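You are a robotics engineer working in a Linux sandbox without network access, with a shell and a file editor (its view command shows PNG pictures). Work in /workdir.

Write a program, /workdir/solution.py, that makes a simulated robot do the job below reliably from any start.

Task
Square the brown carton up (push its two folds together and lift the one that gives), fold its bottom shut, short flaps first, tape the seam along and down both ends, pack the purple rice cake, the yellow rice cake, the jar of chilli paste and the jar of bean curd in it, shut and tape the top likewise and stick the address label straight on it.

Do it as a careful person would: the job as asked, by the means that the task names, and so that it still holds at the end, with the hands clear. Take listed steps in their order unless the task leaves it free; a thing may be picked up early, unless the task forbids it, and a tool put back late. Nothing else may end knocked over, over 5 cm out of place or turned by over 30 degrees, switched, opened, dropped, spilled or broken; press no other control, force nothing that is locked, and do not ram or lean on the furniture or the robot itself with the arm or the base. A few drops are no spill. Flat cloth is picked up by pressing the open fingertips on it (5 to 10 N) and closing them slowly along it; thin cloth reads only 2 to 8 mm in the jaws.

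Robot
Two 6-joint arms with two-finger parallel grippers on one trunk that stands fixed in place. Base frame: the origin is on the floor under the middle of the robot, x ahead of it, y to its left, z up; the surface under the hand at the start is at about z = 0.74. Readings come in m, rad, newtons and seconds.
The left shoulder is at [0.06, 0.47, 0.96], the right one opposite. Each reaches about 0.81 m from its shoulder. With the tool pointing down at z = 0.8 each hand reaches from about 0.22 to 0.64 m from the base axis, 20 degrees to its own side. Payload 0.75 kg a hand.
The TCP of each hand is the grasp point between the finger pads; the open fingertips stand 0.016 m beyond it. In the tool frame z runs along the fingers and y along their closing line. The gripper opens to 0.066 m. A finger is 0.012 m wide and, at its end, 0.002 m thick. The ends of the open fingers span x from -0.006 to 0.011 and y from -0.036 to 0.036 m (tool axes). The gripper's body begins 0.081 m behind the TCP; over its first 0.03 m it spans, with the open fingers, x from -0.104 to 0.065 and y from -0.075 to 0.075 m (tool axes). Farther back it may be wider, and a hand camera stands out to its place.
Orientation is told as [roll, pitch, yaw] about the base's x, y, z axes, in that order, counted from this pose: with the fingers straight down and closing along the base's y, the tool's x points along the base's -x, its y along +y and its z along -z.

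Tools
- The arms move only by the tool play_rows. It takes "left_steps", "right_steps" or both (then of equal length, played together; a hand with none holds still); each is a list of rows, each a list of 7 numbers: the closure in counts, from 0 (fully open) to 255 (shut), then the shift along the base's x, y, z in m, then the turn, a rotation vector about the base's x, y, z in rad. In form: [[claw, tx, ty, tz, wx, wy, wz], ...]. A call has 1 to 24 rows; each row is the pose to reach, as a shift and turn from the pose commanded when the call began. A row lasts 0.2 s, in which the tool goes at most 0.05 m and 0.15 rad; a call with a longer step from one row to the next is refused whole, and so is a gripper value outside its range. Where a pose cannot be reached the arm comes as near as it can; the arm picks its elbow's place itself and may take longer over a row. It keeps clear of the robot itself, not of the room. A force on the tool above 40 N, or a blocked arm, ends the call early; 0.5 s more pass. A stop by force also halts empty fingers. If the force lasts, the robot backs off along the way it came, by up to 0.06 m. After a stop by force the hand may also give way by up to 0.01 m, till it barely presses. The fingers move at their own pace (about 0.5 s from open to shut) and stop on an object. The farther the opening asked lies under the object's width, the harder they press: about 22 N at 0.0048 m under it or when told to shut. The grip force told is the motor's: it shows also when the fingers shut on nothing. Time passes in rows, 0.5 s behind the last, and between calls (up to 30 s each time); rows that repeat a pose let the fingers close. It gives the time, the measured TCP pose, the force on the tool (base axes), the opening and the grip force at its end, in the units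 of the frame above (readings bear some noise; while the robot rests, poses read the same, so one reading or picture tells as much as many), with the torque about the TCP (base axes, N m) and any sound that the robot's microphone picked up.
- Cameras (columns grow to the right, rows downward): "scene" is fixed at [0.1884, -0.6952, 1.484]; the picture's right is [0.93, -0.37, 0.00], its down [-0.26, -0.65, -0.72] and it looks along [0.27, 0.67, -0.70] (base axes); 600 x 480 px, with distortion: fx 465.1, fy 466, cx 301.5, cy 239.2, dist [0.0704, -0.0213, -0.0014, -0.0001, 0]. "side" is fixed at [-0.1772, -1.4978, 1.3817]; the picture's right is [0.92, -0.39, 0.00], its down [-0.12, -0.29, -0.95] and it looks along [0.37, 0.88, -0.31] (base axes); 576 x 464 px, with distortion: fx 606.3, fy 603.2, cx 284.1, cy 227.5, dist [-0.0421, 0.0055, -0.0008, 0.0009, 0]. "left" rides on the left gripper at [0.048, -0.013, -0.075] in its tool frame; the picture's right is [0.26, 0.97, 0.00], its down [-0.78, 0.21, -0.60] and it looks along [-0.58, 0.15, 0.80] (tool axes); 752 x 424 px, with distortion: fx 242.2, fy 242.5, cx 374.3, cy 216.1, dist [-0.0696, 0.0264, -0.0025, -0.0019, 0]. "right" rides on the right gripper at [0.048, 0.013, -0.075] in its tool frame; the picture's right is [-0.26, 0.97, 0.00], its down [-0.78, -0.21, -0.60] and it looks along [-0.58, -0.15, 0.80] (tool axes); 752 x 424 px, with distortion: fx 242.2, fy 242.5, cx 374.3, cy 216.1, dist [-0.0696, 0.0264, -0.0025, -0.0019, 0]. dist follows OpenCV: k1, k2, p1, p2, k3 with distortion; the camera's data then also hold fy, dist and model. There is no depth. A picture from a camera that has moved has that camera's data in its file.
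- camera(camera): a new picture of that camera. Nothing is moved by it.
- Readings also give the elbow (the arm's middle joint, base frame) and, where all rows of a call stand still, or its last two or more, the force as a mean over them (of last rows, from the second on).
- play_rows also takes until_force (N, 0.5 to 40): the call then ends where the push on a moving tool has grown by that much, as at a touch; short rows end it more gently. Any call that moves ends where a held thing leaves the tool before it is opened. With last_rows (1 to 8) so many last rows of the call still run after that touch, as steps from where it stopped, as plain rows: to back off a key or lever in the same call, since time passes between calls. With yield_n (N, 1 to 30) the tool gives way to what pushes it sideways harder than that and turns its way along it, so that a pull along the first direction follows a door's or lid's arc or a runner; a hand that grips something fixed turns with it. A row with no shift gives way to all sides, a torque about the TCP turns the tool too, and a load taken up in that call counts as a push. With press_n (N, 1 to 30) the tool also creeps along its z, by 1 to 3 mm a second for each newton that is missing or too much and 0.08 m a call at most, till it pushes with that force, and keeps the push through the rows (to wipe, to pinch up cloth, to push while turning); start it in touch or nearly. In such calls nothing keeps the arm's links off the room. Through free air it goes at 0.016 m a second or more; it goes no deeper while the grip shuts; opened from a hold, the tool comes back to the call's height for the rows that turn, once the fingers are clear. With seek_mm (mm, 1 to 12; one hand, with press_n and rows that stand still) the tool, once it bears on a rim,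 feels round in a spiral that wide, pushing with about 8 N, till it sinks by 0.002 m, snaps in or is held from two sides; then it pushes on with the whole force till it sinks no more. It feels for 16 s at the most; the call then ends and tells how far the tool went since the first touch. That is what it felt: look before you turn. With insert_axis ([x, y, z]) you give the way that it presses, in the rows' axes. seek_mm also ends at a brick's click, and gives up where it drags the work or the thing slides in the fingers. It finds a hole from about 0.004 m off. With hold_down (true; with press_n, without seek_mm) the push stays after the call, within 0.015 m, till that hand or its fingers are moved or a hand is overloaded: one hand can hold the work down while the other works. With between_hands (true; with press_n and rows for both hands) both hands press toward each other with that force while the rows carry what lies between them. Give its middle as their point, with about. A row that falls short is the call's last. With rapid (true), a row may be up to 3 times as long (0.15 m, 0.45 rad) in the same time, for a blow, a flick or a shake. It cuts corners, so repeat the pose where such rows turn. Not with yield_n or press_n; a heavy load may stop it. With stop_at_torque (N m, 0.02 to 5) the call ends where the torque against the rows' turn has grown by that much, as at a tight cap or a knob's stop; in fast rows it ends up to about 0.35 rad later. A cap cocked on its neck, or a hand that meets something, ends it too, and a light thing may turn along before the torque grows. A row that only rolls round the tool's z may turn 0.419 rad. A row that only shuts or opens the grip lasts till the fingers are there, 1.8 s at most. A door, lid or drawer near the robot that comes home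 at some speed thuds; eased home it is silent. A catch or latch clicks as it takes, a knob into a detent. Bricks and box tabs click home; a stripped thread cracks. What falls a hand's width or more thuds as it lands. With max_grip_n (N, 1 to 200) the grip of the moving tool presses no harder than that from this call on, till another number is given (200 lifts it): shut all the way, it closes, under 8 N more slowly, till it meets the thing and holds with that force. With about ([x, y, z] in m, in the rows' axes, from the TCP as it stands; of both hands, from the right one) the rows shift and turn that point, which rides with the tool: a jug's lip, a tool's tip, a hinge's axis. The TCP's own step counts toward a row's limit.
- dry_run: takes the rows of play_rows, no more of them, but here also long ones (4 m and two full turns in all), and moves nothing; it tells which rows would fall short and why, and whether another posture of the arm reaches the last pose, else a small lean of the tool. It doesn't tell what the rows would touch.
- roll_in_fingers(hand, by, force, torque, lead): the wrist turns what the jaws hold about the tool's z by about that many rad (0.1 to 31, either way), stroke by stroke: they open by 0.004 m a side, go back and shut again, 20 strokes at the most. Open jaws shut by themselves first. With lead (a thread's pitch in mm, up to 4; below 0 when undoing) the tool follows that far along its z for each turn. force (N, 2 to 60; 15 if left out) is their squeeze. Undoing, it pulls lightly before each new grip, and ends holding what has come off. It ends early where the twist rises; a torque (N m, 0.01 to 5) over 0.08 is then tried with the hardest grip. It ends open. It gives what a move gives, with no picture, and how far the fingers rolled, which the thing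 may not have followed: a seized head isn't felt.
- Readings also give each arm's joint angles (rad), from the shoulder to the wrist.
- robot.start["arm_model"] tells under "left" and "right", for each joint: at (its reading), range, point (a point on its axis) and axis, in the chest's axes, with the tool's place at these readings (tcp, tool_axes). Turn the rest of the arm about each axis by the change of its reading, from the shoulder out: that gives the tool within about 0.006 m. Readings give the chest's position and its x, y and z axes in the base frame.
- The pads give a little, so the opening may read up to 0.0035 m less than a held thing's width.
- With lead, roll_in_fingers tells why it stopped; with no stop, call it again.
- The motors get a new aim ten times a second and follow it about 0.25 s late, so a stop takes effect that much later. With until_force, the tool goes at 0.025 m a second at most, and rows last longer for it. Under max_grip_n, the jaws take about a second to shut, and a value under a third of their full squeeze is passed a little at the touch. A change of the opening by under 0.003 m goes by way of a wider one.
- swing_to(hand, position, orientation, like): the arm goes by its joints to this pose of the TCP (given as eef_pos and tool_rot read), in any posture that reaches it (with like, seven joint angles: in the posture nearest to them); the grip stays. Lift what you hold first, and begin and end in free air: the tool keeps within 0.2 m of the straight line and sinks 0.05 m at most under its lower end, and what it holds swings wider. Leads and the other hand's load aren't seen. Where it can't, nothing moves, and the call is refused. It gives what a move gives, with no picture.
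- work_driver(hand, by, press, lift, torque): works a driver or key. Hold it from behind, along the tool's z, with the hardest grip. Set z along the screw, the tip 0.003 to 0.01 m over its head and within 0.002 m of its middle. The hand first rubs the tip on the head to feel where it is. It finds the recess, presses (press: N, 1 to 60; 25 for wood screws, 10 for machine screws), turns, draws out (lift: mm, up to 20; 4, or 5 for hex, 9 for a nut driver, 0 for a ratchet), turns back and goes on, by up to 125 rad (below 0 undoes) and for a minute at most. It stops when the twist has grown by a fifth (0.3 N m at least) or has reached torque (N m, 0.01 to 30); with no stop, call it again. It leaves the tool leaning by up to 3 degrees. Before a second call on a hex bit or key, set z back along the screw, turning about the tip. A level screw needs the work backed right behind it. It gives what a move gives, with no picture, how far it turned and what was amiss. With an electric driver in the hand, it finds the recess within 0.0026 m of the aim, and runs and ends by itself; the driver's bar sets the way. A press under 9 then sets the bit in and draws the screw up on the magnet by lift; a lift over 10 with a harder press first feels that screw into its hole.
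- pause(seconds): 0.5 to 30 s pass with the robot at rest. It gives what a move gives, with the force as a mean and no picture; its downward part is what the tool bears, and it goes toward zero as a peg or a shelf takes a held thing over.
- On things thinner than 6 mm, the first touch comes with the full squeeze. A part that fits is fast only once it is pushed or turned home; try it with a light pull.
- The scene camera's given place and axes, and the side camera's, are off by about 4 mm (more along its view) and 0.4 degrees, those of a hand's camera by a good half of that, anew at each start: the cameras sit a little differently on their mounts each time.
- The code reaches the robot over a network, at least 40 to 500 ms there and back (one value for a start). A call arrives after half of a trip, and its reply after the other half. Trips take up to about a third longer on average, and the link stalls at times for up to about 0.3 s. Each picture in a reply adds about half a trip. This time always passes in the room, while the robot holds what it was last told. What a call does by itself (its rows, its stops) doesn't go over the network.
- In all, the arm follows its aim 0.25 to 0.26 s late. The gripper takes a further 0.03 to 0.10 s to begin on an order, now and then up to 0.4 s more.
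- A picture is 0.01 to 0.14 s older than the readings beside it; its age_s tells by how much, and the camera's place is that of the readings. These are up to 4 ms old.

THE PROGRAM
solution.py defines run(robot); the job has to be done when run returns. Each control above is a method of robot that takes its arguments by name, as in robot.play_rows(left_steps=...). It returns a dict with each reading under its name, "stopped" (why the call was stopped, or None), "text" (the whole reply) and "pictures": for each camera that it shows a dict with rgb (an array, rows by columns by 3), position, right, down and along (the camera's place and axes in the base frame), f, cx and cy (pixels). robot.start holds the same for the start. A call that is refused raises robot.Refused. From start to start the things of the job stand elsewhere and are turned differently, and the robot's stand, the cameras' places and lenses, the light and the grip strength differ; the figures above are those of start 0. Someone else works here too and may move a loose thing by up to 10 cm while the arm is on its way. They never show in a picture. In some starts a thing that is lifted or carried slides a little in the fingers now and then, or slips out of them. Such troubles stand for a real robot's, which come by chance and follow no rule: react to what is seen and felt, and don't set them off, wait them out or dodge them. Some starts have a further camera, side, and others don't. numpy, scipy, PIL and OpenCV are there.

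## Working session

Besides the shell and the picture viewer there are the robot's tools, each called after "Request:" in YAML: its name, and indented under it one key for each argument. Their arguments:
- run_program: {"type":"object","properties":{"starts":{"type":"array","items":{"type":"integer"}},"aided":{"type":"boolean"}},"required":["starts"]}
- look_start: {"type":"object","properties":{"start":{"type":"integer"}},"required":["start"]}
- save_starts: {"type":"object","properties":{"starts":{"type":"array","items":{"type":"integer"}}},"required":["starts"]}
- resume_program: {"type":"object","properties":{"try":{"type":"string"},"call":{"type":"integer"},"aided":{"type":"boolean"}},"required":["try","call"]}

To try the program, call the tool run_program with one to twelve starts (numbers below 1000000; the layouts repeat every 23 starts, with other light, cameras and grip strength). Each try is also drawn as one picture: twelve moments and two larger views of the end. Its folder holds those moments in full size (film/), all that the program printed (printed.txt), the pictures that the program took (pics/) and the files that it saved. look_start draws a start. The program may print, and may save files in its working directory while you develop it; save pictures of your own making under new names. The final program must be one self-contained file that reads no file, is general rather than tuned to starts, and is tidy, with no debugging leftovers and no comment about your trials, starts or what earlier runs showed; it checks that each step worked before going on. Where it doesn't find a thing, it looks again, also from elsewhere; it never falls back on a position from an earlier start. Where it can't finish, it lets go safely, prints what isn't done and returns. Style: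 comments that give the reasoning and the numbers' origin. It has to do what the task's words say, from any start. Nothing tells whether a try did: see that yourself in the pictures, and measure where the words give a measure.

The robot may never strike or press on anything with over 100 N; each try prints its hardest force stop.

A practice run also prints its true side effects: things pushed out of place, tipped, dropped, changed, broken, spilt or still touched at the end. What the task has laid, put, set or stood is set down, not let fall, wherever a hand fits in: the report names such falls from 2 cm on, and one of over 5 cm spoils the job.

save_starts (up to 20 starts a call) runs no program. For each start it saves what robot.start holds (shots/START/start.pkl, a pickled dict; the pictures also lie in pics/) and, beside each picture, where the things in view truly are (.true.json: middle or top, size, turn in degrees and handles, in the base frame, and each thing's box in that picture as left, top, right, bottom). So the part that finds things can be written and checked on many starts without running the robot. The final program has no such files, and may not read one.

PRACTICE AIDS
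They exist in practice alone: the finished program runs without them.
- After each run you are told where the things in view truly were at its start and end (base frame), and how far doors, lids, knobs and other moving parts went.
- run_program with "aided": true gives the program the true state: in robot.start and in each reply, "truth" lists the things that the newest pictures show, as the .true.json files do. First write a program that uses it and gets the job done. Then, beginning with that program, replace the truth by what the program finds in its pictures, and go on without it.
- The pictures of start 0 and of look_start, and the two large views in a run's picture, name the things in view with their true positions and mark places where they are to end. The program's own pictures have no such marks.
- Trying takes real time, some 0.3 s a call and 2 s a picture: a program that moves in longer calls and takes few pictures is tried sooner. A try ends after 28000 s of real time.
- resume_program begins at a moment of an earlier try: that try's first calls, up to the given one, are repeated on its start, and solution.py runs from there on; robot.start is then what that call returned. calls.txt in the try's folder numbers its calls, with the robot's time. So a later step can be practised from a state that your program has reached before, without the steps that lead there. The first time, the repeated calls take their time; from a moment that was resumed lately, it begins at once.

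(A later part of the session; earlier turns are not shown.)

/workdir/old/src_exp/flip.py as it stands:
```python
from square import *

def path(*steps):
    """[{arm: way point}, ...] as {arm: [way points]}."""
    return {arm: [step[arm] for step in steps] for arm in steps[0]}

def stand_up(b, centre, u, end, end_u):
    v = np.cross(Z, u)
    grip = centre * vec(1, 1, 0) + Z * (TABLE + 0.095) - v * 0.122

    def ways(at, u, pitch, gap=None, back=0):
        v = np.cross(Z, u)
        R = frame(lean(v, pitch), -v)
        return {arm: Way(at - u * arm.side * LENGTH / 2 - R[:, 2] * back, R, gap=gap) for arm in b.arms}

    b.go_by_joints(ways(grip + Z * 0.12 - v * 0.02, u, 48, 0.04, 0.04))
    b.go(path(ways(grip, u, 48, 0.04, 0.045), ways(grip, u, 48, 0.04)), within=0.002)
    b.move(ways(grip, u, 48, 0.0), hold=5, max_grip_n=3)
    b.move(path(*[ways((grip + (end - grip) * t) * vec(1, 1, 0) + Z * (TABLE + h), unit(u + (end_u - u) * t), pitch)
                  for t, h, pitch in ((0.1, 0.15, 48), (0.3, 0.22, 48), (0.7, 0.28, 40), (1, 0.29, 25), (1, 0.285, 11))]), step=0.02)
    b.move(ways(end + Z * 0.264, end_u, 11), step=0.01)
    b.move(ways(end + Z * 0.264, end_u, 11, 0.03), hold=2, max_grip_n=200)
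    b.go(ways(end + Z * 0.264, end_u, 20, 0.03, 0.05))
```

```bash
cd /workdir; cat src/eyes.py src/goods.py
```

```text
from motion import *

# ---------------------------------------------------------------- finding things

CELL = 0.004
GRID = np.stack(np.meshgrid(np.arange(0.05, 0.95, CELL), np.arange(-0.8, 0.7, CELL), TABLE, indexing="ij"), -1)[:, :, 0]


def oblong(length, width, u0=0.0, v0=0.0, hollow=None):
    """A region in a thing's own axes; with `hollow` only a rim of that width."""
    def region(u, v):
        depth = np.minimum(length / 2 - np.abs(u - u0), width / 2 - np.abs(v - v0))
        return (depth > 0) & (depth < (hollow or 1))
    return region


def ring(inner, outer, u0=0.0, v0=0.0):
    return lambda u, v: np.abs(np.hypot(u - u0, v - v0) - (inner + outer) / 2) <= (outer - inner) / 2


class Thing:
    """Something on the table: what it looks like and where it was last seen.

    Its patches (colours, height, region, weight) serve the search; its outline, in `colours`
    against what is `behind` it, serves the fit."""

    def __init__(self, name, shape, colours, patches, yaws=(0,), convex=True, behind=(GREEN,), face=None):
        self.name, self.shape, self.colours, self.patches, self.yaws = name, shape, colours, patches, yaws
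        self.convex, self.behind, self.face = convex, behind, face or shape
        self.place = None

    def search(self, views, others=(), within=None):
        """The place at which the patches best match the pictures laid over the table, if any does.

        A pixel counts for a patch where it has the patch's colour, and against it where the table shows."""
        free = [~view.silhouette(others, 2) if others else True for view in views]
        maps = []
        for colours, height, _, _ in self.patches:
            votes = np.array([view.sample((view.shows(*colours) & clear) * 1 - (view.shows(GREEN) & (GREEN not in colours)),
                                          GRID + Z * height) for view, clear in zip(views, free)])
            voters = len(views) if GREEN in colours else np.maximum(np.abs(votes).sum(axis=0), 1)
            maps.append((votes.sum(axis=0) / voters).astype(np.float32))
        near = np.linalg.norm(GRID - self.place.centre, axis=2) < within if within else True
        steps = np.arange(-66, 67) * CELL
        offsets = np.stack(np.meshgrid(steps, steps, 0.0, indexing="ij"), -1)[:, :, 0]
        best, place = 0.0, None
        for yaw in self.yaws:
            u, v, _ = np.moveaxis(offsets @ turn(Z, yaw), -1, 0)
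            scores = []
            for evidence, (_, _, region, weight) in zip(maps, self.patches):
                kernel = region(u, v).astype(np.float32)
                scores.append(cv2.filter2D(evidence, -1, kernel / kernel.sum(), borderType=cv2.BORDER_CONSTANT) * weight)
            # The first patch has to be there: at least a quarter of it.
            score = np.where(near & (scores[0] > 0.25 * self.patches[0][3]), sum(scores), 0)
            if score.max() > best:
                best, place = score.max(), Place(*GRID.reshape(-1, 3)[score.argmax(), :2], yaw)
        return place

    def fit(self, views, place, others=(), trusted=None):
        outlines = outlines_of(views, self.face(place), self.colours, others, self.convex, self.behind)
        return Fit(lambda *values: self.face(Place(*values)), place.values, (0.02, 0.02, 15), outlines, trusted)


def outlines_of(views, parts, colours, others=(), convex=False, behind=(GREEN,)):
    """In each picture the border of the coloured pieces that lie mostly where the parts are expected."""
    outlines = []
    for view in views:
        distance = np.linalg.norm(np.vstack(parts).mean(axis=0) - view.position)
        expected = view.silhouette(parts, 0.015 * view.f / distance)
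        mask = view.shows(*colours) & ~(view.silhouette(others, 2) if others else np.False_)
        # Closing joins across creases and gaps; opening takes off the fringes of other things.
        pieces = [piece for piece in blobs(grow(grow(grow(grow(mask, -1), 3), -4), 2), 25)
                  if (piece & expected).sum() > 0.6 * piece.sum()]
        if pieces:
            mask = grow(np.any(pieces, axis=0), 1) & mask | np.any(pieces, axis=0)
            if convex:
                hull = cv2.convexHull(np.argwhere(mask)[:, ::-1].astype(np.int32))
                mask = cv2.fillConvexPoly(np.zeros(mask.shape, np.uint8), hull, 1) > 0
            outlines.append(view.outline(mask, behind))
    return outlines


def cake(name, colour):
    """A band of print runs round its middle, so the ends count most."""
    return Thing(name, cake_shape, (colour,), [((colour,), 0.022, oblong(0.112, 0.04), 0.5),
                                               ((colour,), 0.022, oblong(0.026, 0.036, 0.043), 0.5),
                                               ((colour,), 0.022, oblong(0.026, 0.036, -0.043), 0.5),
                                               ((GREEN,), 0.015, oblong(0.16, 0.09, hollow=0.012), 0.3)], range(-90, 90, 10))


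def jar(name, colour):
    return Thing(name, jar_shape, (colour,), [((colour,), JAR_HEIGHT, ring(0, 0.021), 1),
                                              ((GREEN,), JAR_HEIGHT, ring(0.03, 0.04), 0.5)])


def things_of_the_job():
    """In the order of the search: what is found first hides its colours from the later ones."""
    return [
        Thing("flat carton", flat_shape, (BROWN,), [((BROWN,), 0.012, oblong(0.4, 0.27), 1),
                                                    ((GREEN,), 0.005, oblong(0.46, 0.33, hollow=0.02), 0.5)],
              range(-135, -44, 5)),
        Thing("tape gun", gun_shape, (RED, ORANGE), [((ORANGE,), 0.053, ring(0.04, 0.053, *ROLL[:2]), 1),
                                                     ((RED,), 0.053, ring(0, 0.034, *ROLL[:2]), 1),
                                                     ((RED,), 0.04, oblong(0.125, 0.018, *HANDLE[:2]), 1)],
              range(-180, 180, 6), convex=False),
        cake("purple rice cake", PURPLE), cake("yellow rice cake", YELLOW),
        jar("jar of chilli paste", RED), jar("jar of bean curd", YELLOW),
        Thing("leaflet", leaflet_shape, (), [((LIGHT,), 0.015, oblong(0.03, 0.39, 0.02), 1),
                                             ((GREEN,), 0, oblong(0.03, 0.41, -0.02), 1),
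                                             ((CREAM, BROWN), 0.13, oblong(0.08, 0.39, 0.08), 3)], range(-40, 41, 4)),
        Thing("label feeder", feeder_shape, (LIGHT,), [((LIGHT,), FEEDER[2], oblong(0.108, 0.07), 1),
                                                       ((DARK,), FEEDER[2], oblong(0.115, 0.108, 0.026, hollow=0.014), 1),
                                                       ((GREEN,), 0.04, oblong(0.23, 0.2, 0.015, hollow=0.02), 0.7)],
              range(-60, 61, 6), convex=False, behind=(GREEN, DARK), face=label_shape)]


class Carton:
    """The squared carton: its place, the height of its rim and the angles of its upper flaps."""

    def __init__(self, place, rim):
        self.place, self.rim, self.short, self.long = place, rim, (0, 0), (0, 0)

    def shape(self, x, y, yaw, *angles):
        return carton_shape(Place(x, y, yaw), self.rim, angles[:2], angles[2:])

    @property
    def values(self):
        return vec(*self.place.values, *self.short, *self.long)

    def at(self, u=0.0, v=0.0, z=0.0):
        """A point counted from the middle of the rim."""
        return self.place.at(u, v, self.rim + z)


class Worker(Robot):
    """The robot with its cameras and what it knows of the things."""

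    def __init__(self, robot):
        super().__init__(robot)
        self.casts = {name: colour_cast(picture["rgb"]) for name, picture in robot.start["pictures"].items()}
        self.scene_error = np.zeros(6)
        self.things = {thing.name: thing for thing in things_of_the_job()}
        self.flat, self.gun, *_, self.leaflet, self.feeder = self.things.values()
        self.goods = [thing for name, thing in self.things.items() if "cake" in name or "jar" in name]
        self.table = self.plan = self.tube = self.carton = None

    def view(self, name, arm=None):
        return View(self.robot.camera(camera=name)["pictures"][name], self.casts[name], arm)

    def look(self, *arms):
        """Pictures from the scene camera and from these hands."""
        return [self.view("scene").corrected(self.scene_error)] + [self.view(arm.name, arm) for arm in arms]

    def gaze(self, arm, target, toward, pitch, distance):
        """A way point from which the hand's camera has the target in the clear strip beside the fingers.

        The hand leans by `pitch` toward the level direction, or further if it has no room like that."""
        toward = unit(toward * vec(1, 1, 0))
        point = vec(0.048, -0.013 * arm.side, -0.075) + vec(-0.3, 0.12 * arm.side, 1) * (distance + 0.075)
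        ways = [Way(target, frame(lean(toward, pitch + more), -toward), point, gap=FULL_OPENING) for more in (0, 7, -7, 14, 21, 28)]
        return max(ways, key=lambda way: min(self.room.room_for(arm, [way]), 0.03))

    def note(self, thing, place):
        thing.place = place
        if place:
            self.room.put(thing.name, thing.shape(place))
        else:
            self.room.drop(thing.name)

    def alike(self, thing):
        """The parts of other things that could be mistaken for this one."""
        colours = set(thing.patches[0][0] + thing.colours) if thing.colours else {BROWN}
        return [part for other in self.things.values() if other is not thing and other.place
                and colours & set(other.colours) for part in other.shape(other.place)]

    def find(self, thing, views, within=None, trusted=None):
        """Search the pictures for the thing and fit its outline. Returns the fit, or None if it doesn't show."""
        others = self.alike(thing)
        place = thing.search(views, others, within)
        if place is None:
            return None
        if thing.colours:
            fit = thing.fit(views, place, others, trusted)
            if fit.support < 25 or fit.agreement < 0.5:
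                return None
            place = Place(*fit.values)
        self.note(thing, place)
        return fit if thing.colours else True

    def survey(self):
        """Look over the table, from further poses until everything has been found."""
        views = [View(self.robot.start["pictures"]["scene"], self.casts["scene"])]
        for count, (x, y, pitch, yaw) in enumerate(((0.27, 0.16, -3, -15), (0.33, 0.37, -3, -20), (0.42, 0.25, -12, 0),
                                                    (0.3, 0.15, 10, 30), (0.4, 0.45, 15, -45))):
            self.travel({arm: Way(vec(x, y * arm.side, 1.13), turn(Z, yaw * arm.side) @ turn(Y, -pitch) @ DOWN, gap=FULL_OPENING)
                         for arm in self.arms})
            views += [self.view(arm.name, arm) for arm in self.arms]
            views += [self.view("scene")] if count % 2 else []
            fit = count and self.find(self.flat, views)
            if not fit:
                continue
            # The large carton shows how each camera is off, so the small things agree between the pictures.
            aligned = [fit.corrected(view) for view in views]
            self.scene_error = fit.errors.get("scene", self.scene_error)
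            for thing in self.things.values():
                if thing is not self.flat:
                    self.note(thing, None)
            missing = [thing.name for thing in self.things.values() if thing is not self.flat and not self.find(thing, aligned)]
            if set(missing) <= {"leaflet"}:
                green = blobs(grow(np.any([view.sample(view.shows(GREEN), GRID, False) for view in aligned], axis=0), -2), 1000)
                self.table = ConvexHull(GRID[np.any(green, axis=0)][:, :2]).equations
                return
        raise Failed("not everything was found on the table")

    def on_table(self, points):
        """How far the outermost point lies within the table's edge."""
        return -(points[:, :2] @ self.table[:, :2].T + self.table[:, 2]).max()

    def find_again(self, thing, arm):
        """Look for a thing that is not where it was: round its last place first, then over the whole table."""
        for x, y, within in ((*thing.place.centre[:2], 0.18), (0.4, 0.3 * arm.side, None), (0.55, 0.1 * arm.side, None),
                             (0.3, 0.05 * arm.side, None)):
            target = vec(np.clip(x, 0.3, 0.58), y, TABLE)
            self.travel({arm: self.gaze(arm, target, target - arm.shoulder, 5, 0.3)})
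            if self.find(thing, self.look(arm), within):
                return
        raise Failed("the %s is nowhere to be seen" % thing.name)

    def stand_back(self, target):
        """Both hands go where their cameras see the target from either side; returns the pictures."""
        self.travel({arm: self.gaze(arm, target, X * 0.5 - Y * arm.side, 20, 0.27) for arm in self.arms})
        return self.look(*self.arms)

    def rest(self, *arms):
        self.travel({arm: Way(vec(0.3, 0.4 * arm.side, 1.08), DOWN, gap=FULL_OPENING) for arm in arms})

    def fit_carton(self, views, shape, guess, spread, trusted=None):
        """Fit a shape of the carton; if it isn't where it was, search from places round about."""
        gun = gun_shape(self.gun.place) if self.gun.place else ()
        best = None
        for dx, dy in ((0, 0), (0.06, 0), (-0.06, 0), (0, 0.06), (0, -0.06)):
            start = vec(guess[0] + dx, guess[1] + dy, *guess[2:])
            fit = Fit(shape, start, spread, outlines_of(views, shape(*start), (BROWN, ORANGE), gun), trusted)
            best = max(best or fit, fit, key=lambda fit: fit.support * fit.agreement)
            if best.support > 60 and best.agreement > 0.75:
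                break
        if best.support < 40 or best.agreement < 0.65:
            raise Failed("the carton does not look as it should")
        self.room.put("carton", best.parts)
        return best

    def expect(self, **changes):
        """Take note of what has been done to the carton."""
        vars(self.carton).update(changes)
        self.room.put("carton", self.carton.shape(*self.carton.values))

    def see_carton(self, views=None, trusted=None):
        """Measure the carton's place and flaps; without pictures given, from poses that suit."""
        carton = self.carton
        if views is None:
            views = self.stand_back(carton.at(z=-0.02))
        fit = self.fit_carton(views, carton.shape, carton.values, (0.02, 0.02, 5, 8, 8, 8, 8), trusted)
        carton.place, carton.short, carton.long = Place(*fit.values[:3]), fit.values[3:5], fit.values[5:]
        return fit
from eyes import *

# ---------------------------------------------------------------- where the work is done


class Plan:
    """The carton's places during the job.

    They lie where both arms reach with bent wrists, and as far to the right as the feeder demands.
    For taping the seam runs at a slant, so that the gun passes the arms' plate at its near end."""

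    def __init__(self, w):
        feeder, gun = feeder_shape(w.feeder.place), gun_shape(w.gun.place)
        neighbours = [(gun, 0.055), (feeder, 0.05)] + [(leaflet_shape(w.leaflet.place), 0.015)] * bool(w.leaflet.place)
        self.gun = w.gun.place

        def first_clear(places, margin):
            gaps = [min(separation([place.box((LENGTH, WIDTH, UPSIDE_DOWN))], feeder), margin) for place in places]
            return places[int(np.argmax(gaps))]

        def flat_fits(place):
            """A finger has to get in beside each fold; moving the carton less is better."""
            gaps = [separation(flat_shape(place), parts) - margin for parts, margin in neighbours]
            return min(*gaps, 0) - 0.05 * np.linalg.norm(place.centre[:2] - (0.445, -0.13))

        shifts = np.arange(0, 0.071, 0.005)
        self.flat = max((Place(x, y, -90) for x in (0.435, 0.445) for y in np.arange(-0.22, -0.07, 0.005)), key=flat_fits)
        self.squared = first_clear([Place(0.43, -0.12 - shift, -90) for shift in shifts], 0.135)
        self.standing = first_clear([Place(0.39, -0.08 - shift, -90) for shift in shifts], 0.06)
        self.taping = first_clear([Place(0.382 - shift / 5, -0.07 - shift, -31 - 50 * shift) for shift in shifts], 0.05)
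        self.packing = first_clear([Place(0.4 - shift / 5, -0.025 - shift, -32 - 100 * shift) for shift in shifts], 0.035)

    def kept_free(self, flat):
        """The space that the carton and the left hand beside it need, the flat carton's way included."""
        return [np.vstack(flat_shape(flat) + flat_shape(self.flat)), self.flat.box((0.08, 0.09, 0.1), u=-FLAT[0] / 2),
                self.squared.box((0.24, 0.12, 0.1), u=-LENGTH / 2), self.standing.box((LENGTH + 0.04, WIDTH + 0.04, 0.1)),
                *(place.box((LENGTH + 0.04, WIDTH + 0.05, 0.1)) for place in (self.taping, self.packing))]


# ---------------------------------------------------------------- the goods

def is_jar(thing):
    return thing.shape is jar_shape


class Grasp:
    """The left hand's fingers astride one of the goods, leaning by `pitch` toward the heading `yaw`."""

    def __init__(self, thing, place, yaw, pitch):
        self.yaw, self.pitch = yaw, pitch
        toward = turn(Z, yaw) @ X
        # A cake is held beyond its middle, so that the hand stays clear of the carton's near end.
        at = place.at(z=0.04) if is_jar(thing) else place.at(z=0.021) + toward * 0.012
        self.way = Way(at, frame(lean(toward, pitch), -toward), gap=FULL_OPENING)

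    def back(self, distance):
        return self.way.moved(-self.way.R[:, 2] * distance, gap=FULL_OPENING)


def packing_pitch(thing):
    """The lean that lets the hand's body pass over the carton's flaps while the thing stands level in it."""
    return 30 if is_jar(thing) else 15


def best_grasp(w, room, thing, place, pitches):
    """The grasp with the most room round the hand, and that room."""
    outward = heading(place.centre - w.left.shoulder)
    best = (-np.inf, None, -1.0)
    for pitch in pitches:
        for yaw in outward + np.arange(-120, 121, 15) if is_jar(thing) else (place.yaw, place.yaw + 180):
            grasp = Grasp(thing, place, yaw, pitch)
            ways = [grasp.back(distance) for distance in (0, 0.03, 0.07)] + [grasp.way.moved(Z * 0.05)]
            clear = room.room_for(w.left, ways, [thing.name])
            score = min(clear, 0.015) - 1e-5 * abs(wrap(yaw - outward)) - 1e-4 * abs(pitch - pitches[0])
            best = max(best, (score, grasp, clear), key=lambda entry: entry[0])
    return best[1:]


def room_when_packed(w, thing, place):
    """The room round the hand that takes the thing from this place when the carton stands open."""
    room = w.room.plus("carton", carton_shape(w.plan.packing, UPRIGHT, (0, 0), (-30, -30)))
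    for gone in (w.flat, *w.goods[:w.goods.index(thing)]):
        room.drop(gone.name)
    return best_grasp(w, room, thing, place, (packing_pitch(thing),))[1]


def pick(w, thing, pitches):
    """Take one of the goods, after a last look from just in front of it. Returns the grasp."""
    left = w.left
    for _ in range(5):
        planned = thing.place
        grasp, clear = best_grasp(w, w.room, thing, planned, pitches)
        if clear < -0.004:
            raise Failed("the fingers have no room round the %s" % thing.name)
        w.travel({left: grasp.back(0.07)})
        if not w.find(thing, [w.view("left", left)], 0.05, left):
            w.find_again(thing, left)
            continue
        if not thing.place.near(planned, 0.025, 180 if is_jar(thing) else 15):
            continue
        turned = 0 if is_jar(thing) else wrap(thing.place.yaw - planned.yaw, 180)
        grasp = Grasp(thing, thing.place, grasp.yaw + turned, grasp.pitch)
        w.go({left: grasp.back(0.05)}, within=0.002)
        if w.move({left: grasp.way}, step=0.015) and left.behind() @ grasp.way.R[:, 2] < 0.01:
            w.grip(left, 0.0)
            if 0.042 < left.width < 0.058:
                points = (thing.shape(thing.place)[0][::3] - grasp.way.p) @ grasp.way.R
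                left.carry(2.2, points.mean(axis=0), points)
                w.room.drop(thing.name)
                w.go({left: grasp.way.moved(Z * 0.05)}, step=0.02)
                return grasp
            w.grip(left, FULL_OPENING)
        w.go({left: grasp.back(0.07)})
    raise Failed("the %s could not be gripped" % thing.name)


def free_spot(w, thing, pitch):
    """A place on the table, out of the way, from which the thing can be packed later; and the grasp there."""
    busy = w.plan.kept_free(w.flat.place or w.plan.flat)
    others = [part for other in (*w.goods, w.feeder) if other is not thing and other.place for part in other.shape(other.place)]
    crowd = Room().plus("others", others).plus("work", busy)
    spots = []
    for x, y, yaw in itertools.product(np.arange(0.3, 0.65, 0.02), np.arange(0.14, 0.62, 0.02), (0,) if is_jar(thing) else range(-90, 90, 30)):
        place = Place(x, y, yaw)
        points = thing.shape(place)[0]
        if w.on_table(points) > 0.03:
            spots.append((min(crowd.distance(points).min(), 0.045) - 0.03 * np.hypot(x - 0.42, y - 0.3), place))
    for _, place in sorted(spots, key=lambda spot: -spot[0])[:300]:
        grasp, clear = best_grasp(w, w.room, thing, place, (pitch,))
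        if clear > 0.012 and room_when_packed(w, thing, place) > 0.018:
            return place, grasp
    raise Failed("there is no room to set the %s down" % thing.name)


def set_aside(w, thing, pitch):
    """Set what the left hand holds down on a free spot."""
    left = w.left
    place, grasp = free_spot(w, thing, pitch)
    w.travel({left: grasp.way.moved(Z * 0.05)}, pace=0.7)
    w.move({left: grasp.way.moved(-Z * 0.001)}, step=0.012)
    left.empty()
    w.grip(left, FULL_OPENING)
    w.note(thing, place)
    w.go({left: grasp.back(0.07)})


def move_aside(w, thing):
    first = packing_pitch(thing)
    set_aside(w, thing, pick(w, thing, (first, 15, 0, -15, -30, 45)).pitch)


def clear_the_place(w):
    """Goods that would be in the carton's way, or out of reach beside it, go further left; the freest first."""
    w.plan = w.plan or Plan(w)
    busy = w.plan.kept_free(w.flat.place)
    for _ in range(2 * len(w.goods)):
        in_the_way = [thing for thing in w.goods if separation(thing.shape(thing.place), busy) < 0.008
                      or room_when_packed(w, thing, thing.place) < 0.008]
        if not in_the_way:
            return
        move_aside(w, max(in_the_way, key=lambda thing: best_grasp(w, w.room, thing, thing.place, (15, -15))[1]))
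    raise Failed("the goods could not be cleared away")
```

```bash
cd /workdir; cat src/square.py src/fold.py
```

```text
from goods import *

# ---------------------------------------------------------------- squaring the carton up

# The two corners of a fingertip, on the side of the tool's -x and +x.
TOE, HEEL = vec(-0.006, 0, 0.016), vec(0.006, 0, 0.016)


def see_flat(w):
    if not w.find(w.flat, w.stand_back(w.flat.place.centre * vec(0, 1, 1) + X * max(w.flat.place.centre[0], 0.36)), 0.2):
        raise Failed("the flat carton is not to be seen")


def slide_flat(w):
    """Slide the flat carton to its place under both hands' fingertips, which grip better than the table."""
    goal, gun = w.plan.flat, gun_shape(w.gun.place)
    for _ in range(4):
        start = w.flat.place
        if start.near(goal, 0.012, 4):
            return
        v = np.clip(0.43 - (start.centre[0] + goal.centre[0]) / 2, -0.09, 0.09)

        def fingers(place, height=0.0, force=0.0):
            return {arm: Way(place.at(-0.165 * arm.side, v, 0.011 + height), frame(lean(unit(place.v + place.u * arm.side), 20), -place.v),
                             FINGERTIP, -Z * force, 0.03) for arm in w.arms}

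        # Sideways first or last, whichever keeps farther from the gun.
        corner = max((start.toward(goal, 0.5), Place(start.centre[0], *goal.values[1:]), Place(*start.values[:1], goal.centre[1], start.yaw)),
                     key=lambda place: min(separation(flat_shape(place.toward(end, t)), gun) for end in (start, goal) for t in (0, 0.5, 0.9)))
        w.travel(fingers(start, 0.06))
        w.go(fingers(start, 0.01))
        w.move(fingers(start, 0, 7), step=0.005)
        w.move([fingers(place, 0, 7) for place in (corner, goal)], step=0.012, swing=0.03)
        w.go({arm: Way(arm.point(FINGERTIP) + Z * 0.05, arm.goal.R, FINGERTIP) for arm in w.arms})
        w.note(w.flat, goal)
        see_flat(w)
    raise Failed("the flat carton would not slide to its place")


def part_the_layers(w, rise):
    """Squeeze the two folds and lift the right one, which gives. Returns where the fingertips met the folds.

    The layers part only if a fingertip's corner bears on the crease itself, `rise` above the table."""
    left, right = w.arms
    for _ in range(3):
        flat = w.flat.place
        u = flat.u
        axes = {left: frame(lean(u, 6), -u), right: frame(lean(-u, 15), u)}

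        def beside(height):
            return {arm: Way(flat.at(-arm.side * (FLAT[0] / 2 + 0.012), 0, height), axes[arm], TOE, gap=0.03) for arm in w.arms}

        w.travel(beside(0.1))
        if w.find(w.flat, w.look(*w.arms), 0.2) and w.flat.place.near(flat, 0.015, 4):
            break
        slide_flat(w)
    flat = w.flat.place
    w.go(beside(0.01), within=0.003)
    if w.touch({left: -Z, right: -Z}, 0.03):
        raise Failed("the fingertips did not find the table")
    level = right.goal.at * vec(1, 1, 0) + Z * (right.point(TOE)[2] + rise)
    w.go({right: Way(level, axes[right], TOE)}, within=0.001)
    w.move({left: left.goal.moved(push=-Z * 3)})
    for _ in range(15):
        w.move({left: left.goal.moved(u * 0.003), right: right.goal.moved(-u * 0.003)})
        if right.behind() @ -u > 0.003 and (left.behind() - right.behind()) @ u > 0.012:
            break
    near, far = left.point(TOE), right.point(TOE)
    span = np.linalg.norm(far - near)

    def squeeze(force, lift):
        return {left: Way(near, axes[left], TOE, u * force - Z * 4),
                right: Way(far + Z * lift - u * lift ** 2 / 0.45, axes[right], TOE, -u * force)}

    for force, lift in ((7, 0), (9, 0.02), (14, 0.035), (19, 0.045), (14, 0.06)):
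        w.move(squeeze(force, lift), step=0.01)
    # With the fold 0.06 m up, a carton that has opened is 0.008 m shorter than one that only tilts.
    if not 0.005 < span - np.linalg.norm(right.point(TOE) - left.point(TOE)) < 0.02:
        w.move([squeeze(7, 0.02), squeeze(0, 0)], step=0.01)
        raise Failed("the carton's layers did not part")
    return near, far


def on_the_fold(crease, u, angle, hold, drive=1.5):
    """The right fingertips on the upper fold, holding toward the crease below and driving round it."""
    c, s = cos_sin(angle)
    radial, along = u * c + Z * s, Z * c - u * s
    return Way(crease + radial * WIDTH, frame(lean(-u, 15), u), TOE, along * drive - radial * hold, 0.03)


def overbend(w, crease, u):
    """Push the walls on to where their creases stop, at 135 degrees: held there, they spring back to square."""
    right = w.right
    w.move({right: [on_the_fold(crease, u, *stage) for stage in ((100, 7), (110, 5), (120, 4), (128, 3), (132, 2.5))]}, step=0.01)
    w.touch({right: -Z}, 0.03)
    w.robot.pause(seconds=8)
    crease = right.point(TOE) - (Z - u) * WIDTH * np.sqrt(0.5)
    w.move({right: [on_the_fold(crease, u, angle, 2, 0.5) for angle in (125, 115, 105, 95, 89)]}, step=0.01)
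    w.go({right: right.goal.moved(Z * 0.03 + u * 0.01, push=Z * 0)})
    return Place(*(crease - u * LENGTH / 2)[:2], heading(u))


def raise_the_walls(w, far):
    """Swing the right fold up about the crease below it, while the left fingers keep the carton from leaving.

    They lean back as the left wall rises, and push the carton along so that the hand has room for that."""
    left, right = w.arms
    u = w.flat.place.u
    heel, crease = left.point(HEEL) + Z * 0.001, far - u * WIDTH - Z * 0.006
    slide = max((w.plan.squared.at(-LENGTH / 2) - heel) @ u, 0.01)
    for angle, part in ((28, 0), (34, 0.3), (40, 0.6), (48, 0.9), (56, 1), (66, 1), (76, 1), (88, 1)):
        tilt = np.interp(angle, [38, 80], [6, 50])
        stop = Way(heel + u * (slide * part + 0.012 * (1 - cos_sin(tilt)[0])), frame(lean(u, tilt), -u), HEEL, u * 4)
        if not w.move({left: stop, right: on_the_fold(crease + u * slide * part, u, angle, 4)}, step=0.01):
            raise Failed("the carton jammed as it was raised")
    crease = crease + u * (slide - left.behind() @ u)
    w.move({right: on_the_fold(crease, u, 92, 7)})
    clear = left.goal.moved(push=Z * 0)
    w.go({left: [clear.moved(Z * 0.015 - u * 0.01), clear.moved(Z * 0.08 - u * 0.05),
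                 Way(clear.at + Z * 0.17 - u * 0.19, frame(lean(u, 40), -u), HEEL)]})
    return overbend(w, crease, u)


def see_tube(w, views=None):
    """Measure the place and the walls' angle of the carton on its side."""
    place, angle = w.tube
    w.room.put("carton", tube_shape(place, angle))
    fit = w.fit_carton(views or w.stand_back(place.at(z=0.1)), lambda x, y, yaw, angle: tube_shape(Place(x, y, yaw), angle),
                       (*place.values, angle), (0.02, 0.02, 5, 10))
    w.tube = Place(*fit.values[:3]), fit.values[3]
    return w.tube


def square_up(w):
    for rise in (0.0045, 0.006, 0.003, 0.0075):
        slide_flat(w)
        try:
            _, far = part_the_layers(w, rise)
            break
        except Failed:
            w.withdraw()
            see_flat(w)
    else:
        raise Failed("the flat carton would not open")
    w.tube = raise_the_walls(w, far), 90
    w.note(w.flat, None)
    for _ in range(3):
        place, angle = see_tube(w)
        if angle > 78:
            return
        crease = place.at(LENGTH / 2, 0, 0.002)
        touching = on_the_fold(crease, place.u, angle, 0, 0)
        w.travel({w.right: touching.moved(place.u * 0.02 + Z * 0.02, gap=0.03)})
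        w.move({w.right: [on_the_fold(crease, place.u, between, 5) for between in np.linspace(angle, 92, 5)]}, step=0.01)
        w.tube = overbend(w, crease, place.u), 90
    raise Failed("the carton does not stay square")


def stand_on_its_top(w):
    """Lift the carton by both short bottom flaps; it swings down and is set on its top flaps."""
    end = w.plan.standing

    def pinch(place, v, height, pitch, gap=None, back=0.0):
        R = frame(lean(place.v, pitch), -place.v)
        return {arm: Way(place.at(-arm.side * LENGTH / 2, v, height) - R[:, 2] * back, R, gap=gap) for arm in w.arms}

    for _ in range(3):
        place, angle = w.tube
        start = place.moved(u=0.1 / np.tan(np.radians(angle)))
        # The fingers come in high, where the hands' cameras pass over the arms' plate.
        w.travel(pinch(start, -0.14, 0.2, 48, 0.05, 0.04))
        w.go([pinch(start, -0.119, 0.122, 48, back=0.045), pinch(start, -0.119, 0.122, 48), pinch(start, -0.119, 0.095, 48)], within=0.002)
        # A light grip lets the flaps turn between the pads.
        w.move(pinch(start, -0.119, 0.095, 48, 0.0), hold=5, max_grip_n=3)
        w.move([pinch(start.toward(end, t), -0.119 * (1 - t), height, pitch)
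                for t, height, pitch in ((0.1, 0.15, 48), (0.3, 0.22, 48), (0.7, 0.28, 40), (1, 0.29, 25), (1, 0.285, 11))], step=0.02)
        w.move(pinch(end, 0, 0.264, 11), step=0.01)
        w.move(pinch(end, 0, 0.264, 11, 0.03), hold=2, max_grip_n=200)
        w.go(pinch(end, 0, 0.264, 20, back=0.05))
        w.carton = Carton(end, UPSIDE_DOWN)
        w.expect()
        views = w.stand_back(w.carton.at())
        try:
            w.see_carton(views)
            return
        except Failed:
            see_tube(w, views)
    raise Failed("the carton could not be stood on its top")
from square import *

# ---------------------------------------------------------------- folding flaps
# A crease springs back: held for some seconds at an angle, a flap comes to rest at 0.8 of it less 24 degrees.
# The long flaps pass only over short ones that lie level, so those are bent far into the carton.


def on_flap(carton, inward, angle, radius, R, point, force=0.0, gap=None, aside=0.0):
    """A tool point on the outside of the short flap that folds along `inward`."""
    c, s = cos_sin(angle)
    outside = Z * s - inward * c
    hinge = carton.at(0, aside, -0.005) - inward * LENGTH / 2
    return Way(hinge + (inward * s + Z * c) * radius + outside * 0.003, R, point, -outside * force, gap)


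def on_short_flap(carton, inward, angle, force=0.0, flipped=False):
    """Fingertips that follow a short flap down into the carton, bearing first with one corner, then the other."""
    side = 1 if flipped else -1
    corners = (0.008, -0.006) if flipped else (-0.006, 0.008)
    return on_flap(carton, inward, angle, 0.06, frame(lean(inward, np.interp(angle, [60, 150], [32, 3])), inward * side),
                   vec(np.interp(angle, [60, 120], corners), 0, 0.016), force, 0.01)


# The fingertips' way with a long flap: (inward from the wall, above the rim, push inward, push down).
LONG_FLAP_WAY = ((0, 0.066, 2, 0), (0.018, 0.064, 4, 1), (0.033, 0.058, 4, 1.5), (0.047, 0.048, 3, 2.5),
                 (0.058, 0.033, 2, 3.5), (0.064, 0.017, 1, 4), (0.066, 0, 0, 6))


def on_long_flap(carton, arm, inside, height, across=0.0, down=0.0):
    """Open fingers, well apart along the flap so that the carton does not turn.

    Each hand has that side up, and leans so far, as keeps its wrist's joints away from their ends."""
    inward = -carton.place.v * arm.side
    leans, corner = ((44, 35), HEEL) if arm.side > 0 else ((34, 28), TOE)
    return Way(carton.at(-0.035, 0, height + 0.002) + inward * (inside - WIDTH / 2 - 0.002),
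               frame(lean(inward, np.interp(inside, [0.02, 0.06], leans)), Z * arm.side), corner, inward * across - Z * down, 0.06)


def fold_long_flaps(w, *arms):
    """These hands fold the long flaps on their sides and keep them down."""
    carton = w.carton
    outside = {arm: min(0.062 * cos_sin(carton.long[int(arm is w.left)])[1], 0) - 0.022 for arm in arms}
    w.travel({arm: on_long_flap(carton, arm, outside[arm] - 0.01, 0.085) for arm in arms})
    w.go({arm: on_long_flap(carton, arm, outside[arm], 0.062) for arm in arms}, within=0.003)
    for stages in (LONG_FLAP_WAY[:2], LONG_FLAP_WAY[2:3], LONG_FLAP_WAY[3:4], LONG_FLAP_WAY[4:]):
        went = w.move({arm: [on_long_flap(carton, arm, *stage) for stage in stages] for arm in arms}, step=0.011)
        if not went or max(np.linalg.norm(arm.behind()) for arm in arms) > 0.024:
            raise Failed("a long flap jams on a short one")


def leave_long_flaps(w):
    w.robot.pause(seconds=7)
    w.go({arm: [on_long_flap(w.carton, arm, *stage[:2]) for stage in LONG_FLAP_WAY[-2:1:-1]]
          + [on_long_flap(w.carton, arm, -0.03, 0.08)] for arm in w.arms})
    w.expect(short=(90, 90), long=(50, 50))


def drag_by_flap(w, goal, distance=0.015, degrees=5):
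    """Bring the open carton this near to its place, by the long flap on its right."""
    carton, right = w.carton, w.right
    for _ in range(3):
        start = carton.place
        if start.near(goal, distance, degrees):
            return

        def pinch(place, up=0.0, gap=None):
            along = -lean(-place.v, carton.long[0])
            return Way(place.at(0.03, -WIDTH / 2, carton.rim) + along * (FLAP - 0.022 + up), frame(-along, place.u), gap=gap)

        w.travel({right: pinch(start, 0.06, 0.04)})
        w.go({right: pinch(start)}, within=0.002)
        w.grip(right, 0.0)
        w.move({right: [pinch(start.toward(goal, t)) for t in np.linspace(0, 1, 9)]}, step=0.02)
        w.grip(right, 0.04)
        w.go({right: pinch(goal, 0.06)})
        w.expect(place=goal)
        w.see_carton()
    if not carton.place.near(goal, distance + 0.01, degrees + 3):
        raise Failed("the carton could not be brought to its place")


def fold_bottom(w):
    carton = w.carton

    def short_flaps(angle, force=0.0):
        return {arm: on_short_flap(carton, carton.place.u * arm.side, angle, force, flipped=True) for arm in w.arms}

    drag_by_flap(w, w.plan.standing, 0.025, 10)
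    w.travel({arm: way.moved(Z * 0.06 - carton.place.u * arm.side * 0.02, gap=0.01) for arm, way in short_flaps(-25).items()})
    w.go(short_flaps(-20), within=0.003)
    w.move([short_flaps(angle, 3) for angle in (*range(-10, 151, 10), 157)], step=0.02)
    w.robot.pause(seconds=7)
    w.move([short_flaps(angle) for angle in range(150, 59, -10)], step=0.02)
    w.go({arm: arm.goal.moved(Z * 0.08) for arm in w.arms})
    w.expect(short=(90, 90))
    w.see_carton()
    drag_by_flap(w, w.plan.taping)
    fold_long_flaps(w, *w.arms)
    leave_long_flaps(w)


def fold_top(w):
    """The goods leave room to overbend only the near short flap; the right hand holds the far one down.

    It stands astride the right long flap, so its outer finger also keeps the carton from sliding."""
    carton, (left, right) = w.carton, w.arms
    w.see_carton()
    u = carton.place.u
    astride = turn(u, 20) @ frame(lean(-u, 40), -Z)

    def short_flaps(angle, force=0.0):
        finger = vec(np.interp(angle, [30, 70], [-0.006, 0.008]), -FULL_OPENING / 2, 0.016)
        return {left: on_short_flap(carton, u, angle, force),
                right: on_flap(carton, -u, angle, np.interp(angle, [40, 90], [0.062, 0.055]), astride, finger, force,
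                               FULL_OPENING, np.interp(angle, [40, 90], [-0.06, -0.029]))}

    w.travel({arm: way.moved(Z * 0.04, gap=way.gap) for arm, way in short_flaps(-20).items()})
    w.go(short_flaps(-20), within=0.003)
    w.move([short_flaps(angle, 2 if angle < 50 else 3) for angle in range(-5, 96, 10)], step=0.02)
    w.move({left: [on_short_flap(carton, u, angle, 3) for angle in range(105, 146, 10)]}, step=0.02)
    w.robot.pause(seconds=9)
    w.move({left: [on_short_flap(carton, u, angle) for angle in range(135, 59, -15)]}, step=0.02)
    w.expect(short=(90, 90))
    fold_long_flaps(w, left)
    leaving = right.goal.moved(push=Z * 0)
    w.go({right: [leaving.moved(carton.place.axes @ offset) for offset in (vec(0.02, -0.02, 0.02), vec(0.07, -0.04, 0.06))]})
    w.expect(long=(carton.long[0], 90))
    fold_long_flaps(w, right)
    leave_long_flaps(w)


def turn_over(w):
    """Clamp the carton between the open left fingers, which roll it over, and the right fingertips as a pivot."""
    carton, (left, right) = w.carton, w.arms
    start, end = carton.place, w.plan.packing
    # The clamp sits at the carton's centre of weight, this far from its bottom.
    depth = 0.085

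    def clamp(t, force=9.0, out=0.0, up=0.0):
        c, s = cos_sin(180 * t)
        place = start.toward(end, t)
        # Half-way, with the left hand level, the carton is swung to where that wrist is not stretched.
        v = place.moved(yaw=(-10 - place.yaw) * s).v
        at = place.at(z=np.interp(t, [0, 1], [UPSIDE_DOWN - depth, depth]) + up)
        half = WIDTH / 2 + 0.002 + out
        return {left: Way(at + v * (half + 0.007 * abs(cos_sin(42 * c)[1])), turn(v, -20 - 180 * t) @ frame(lean(-v, 90 - 42 * c), Z),
                          (0.002, 0, 0.016), -v * force, FULL_OPENING),
                right: Way(at - v * half, frame(lean(turn(Z, 20) @ v, 60), Z), (0.008, 0, 0.016), v * force, 0.0)}

    w.travel(clamp(0, 0, 0.04, 0.1))
    w.go(clamp(0, 0, 0.015), within=0.002)
    w.move(clamp(0), step=0.005)
    w.move([clamp(t, up=0.03 + 0.065 * abs(cos_sin(180 * t)[1]) ** 0.5) for t in (0, 0.05, *np.arange(1, 11) / 10)], step=0.015)
    w.move(clamp(1, up=-0.002), step=0.008)
    w.go([clamp(1, 0, 0.02), clamp(1, 0, 0.04, 0.04)])
    w.expect(place=end, rim=UPRIGHT, short=(0, 0), long=(0, 0))
    w.see_carton()
    drag_by_flap(w, end)
```

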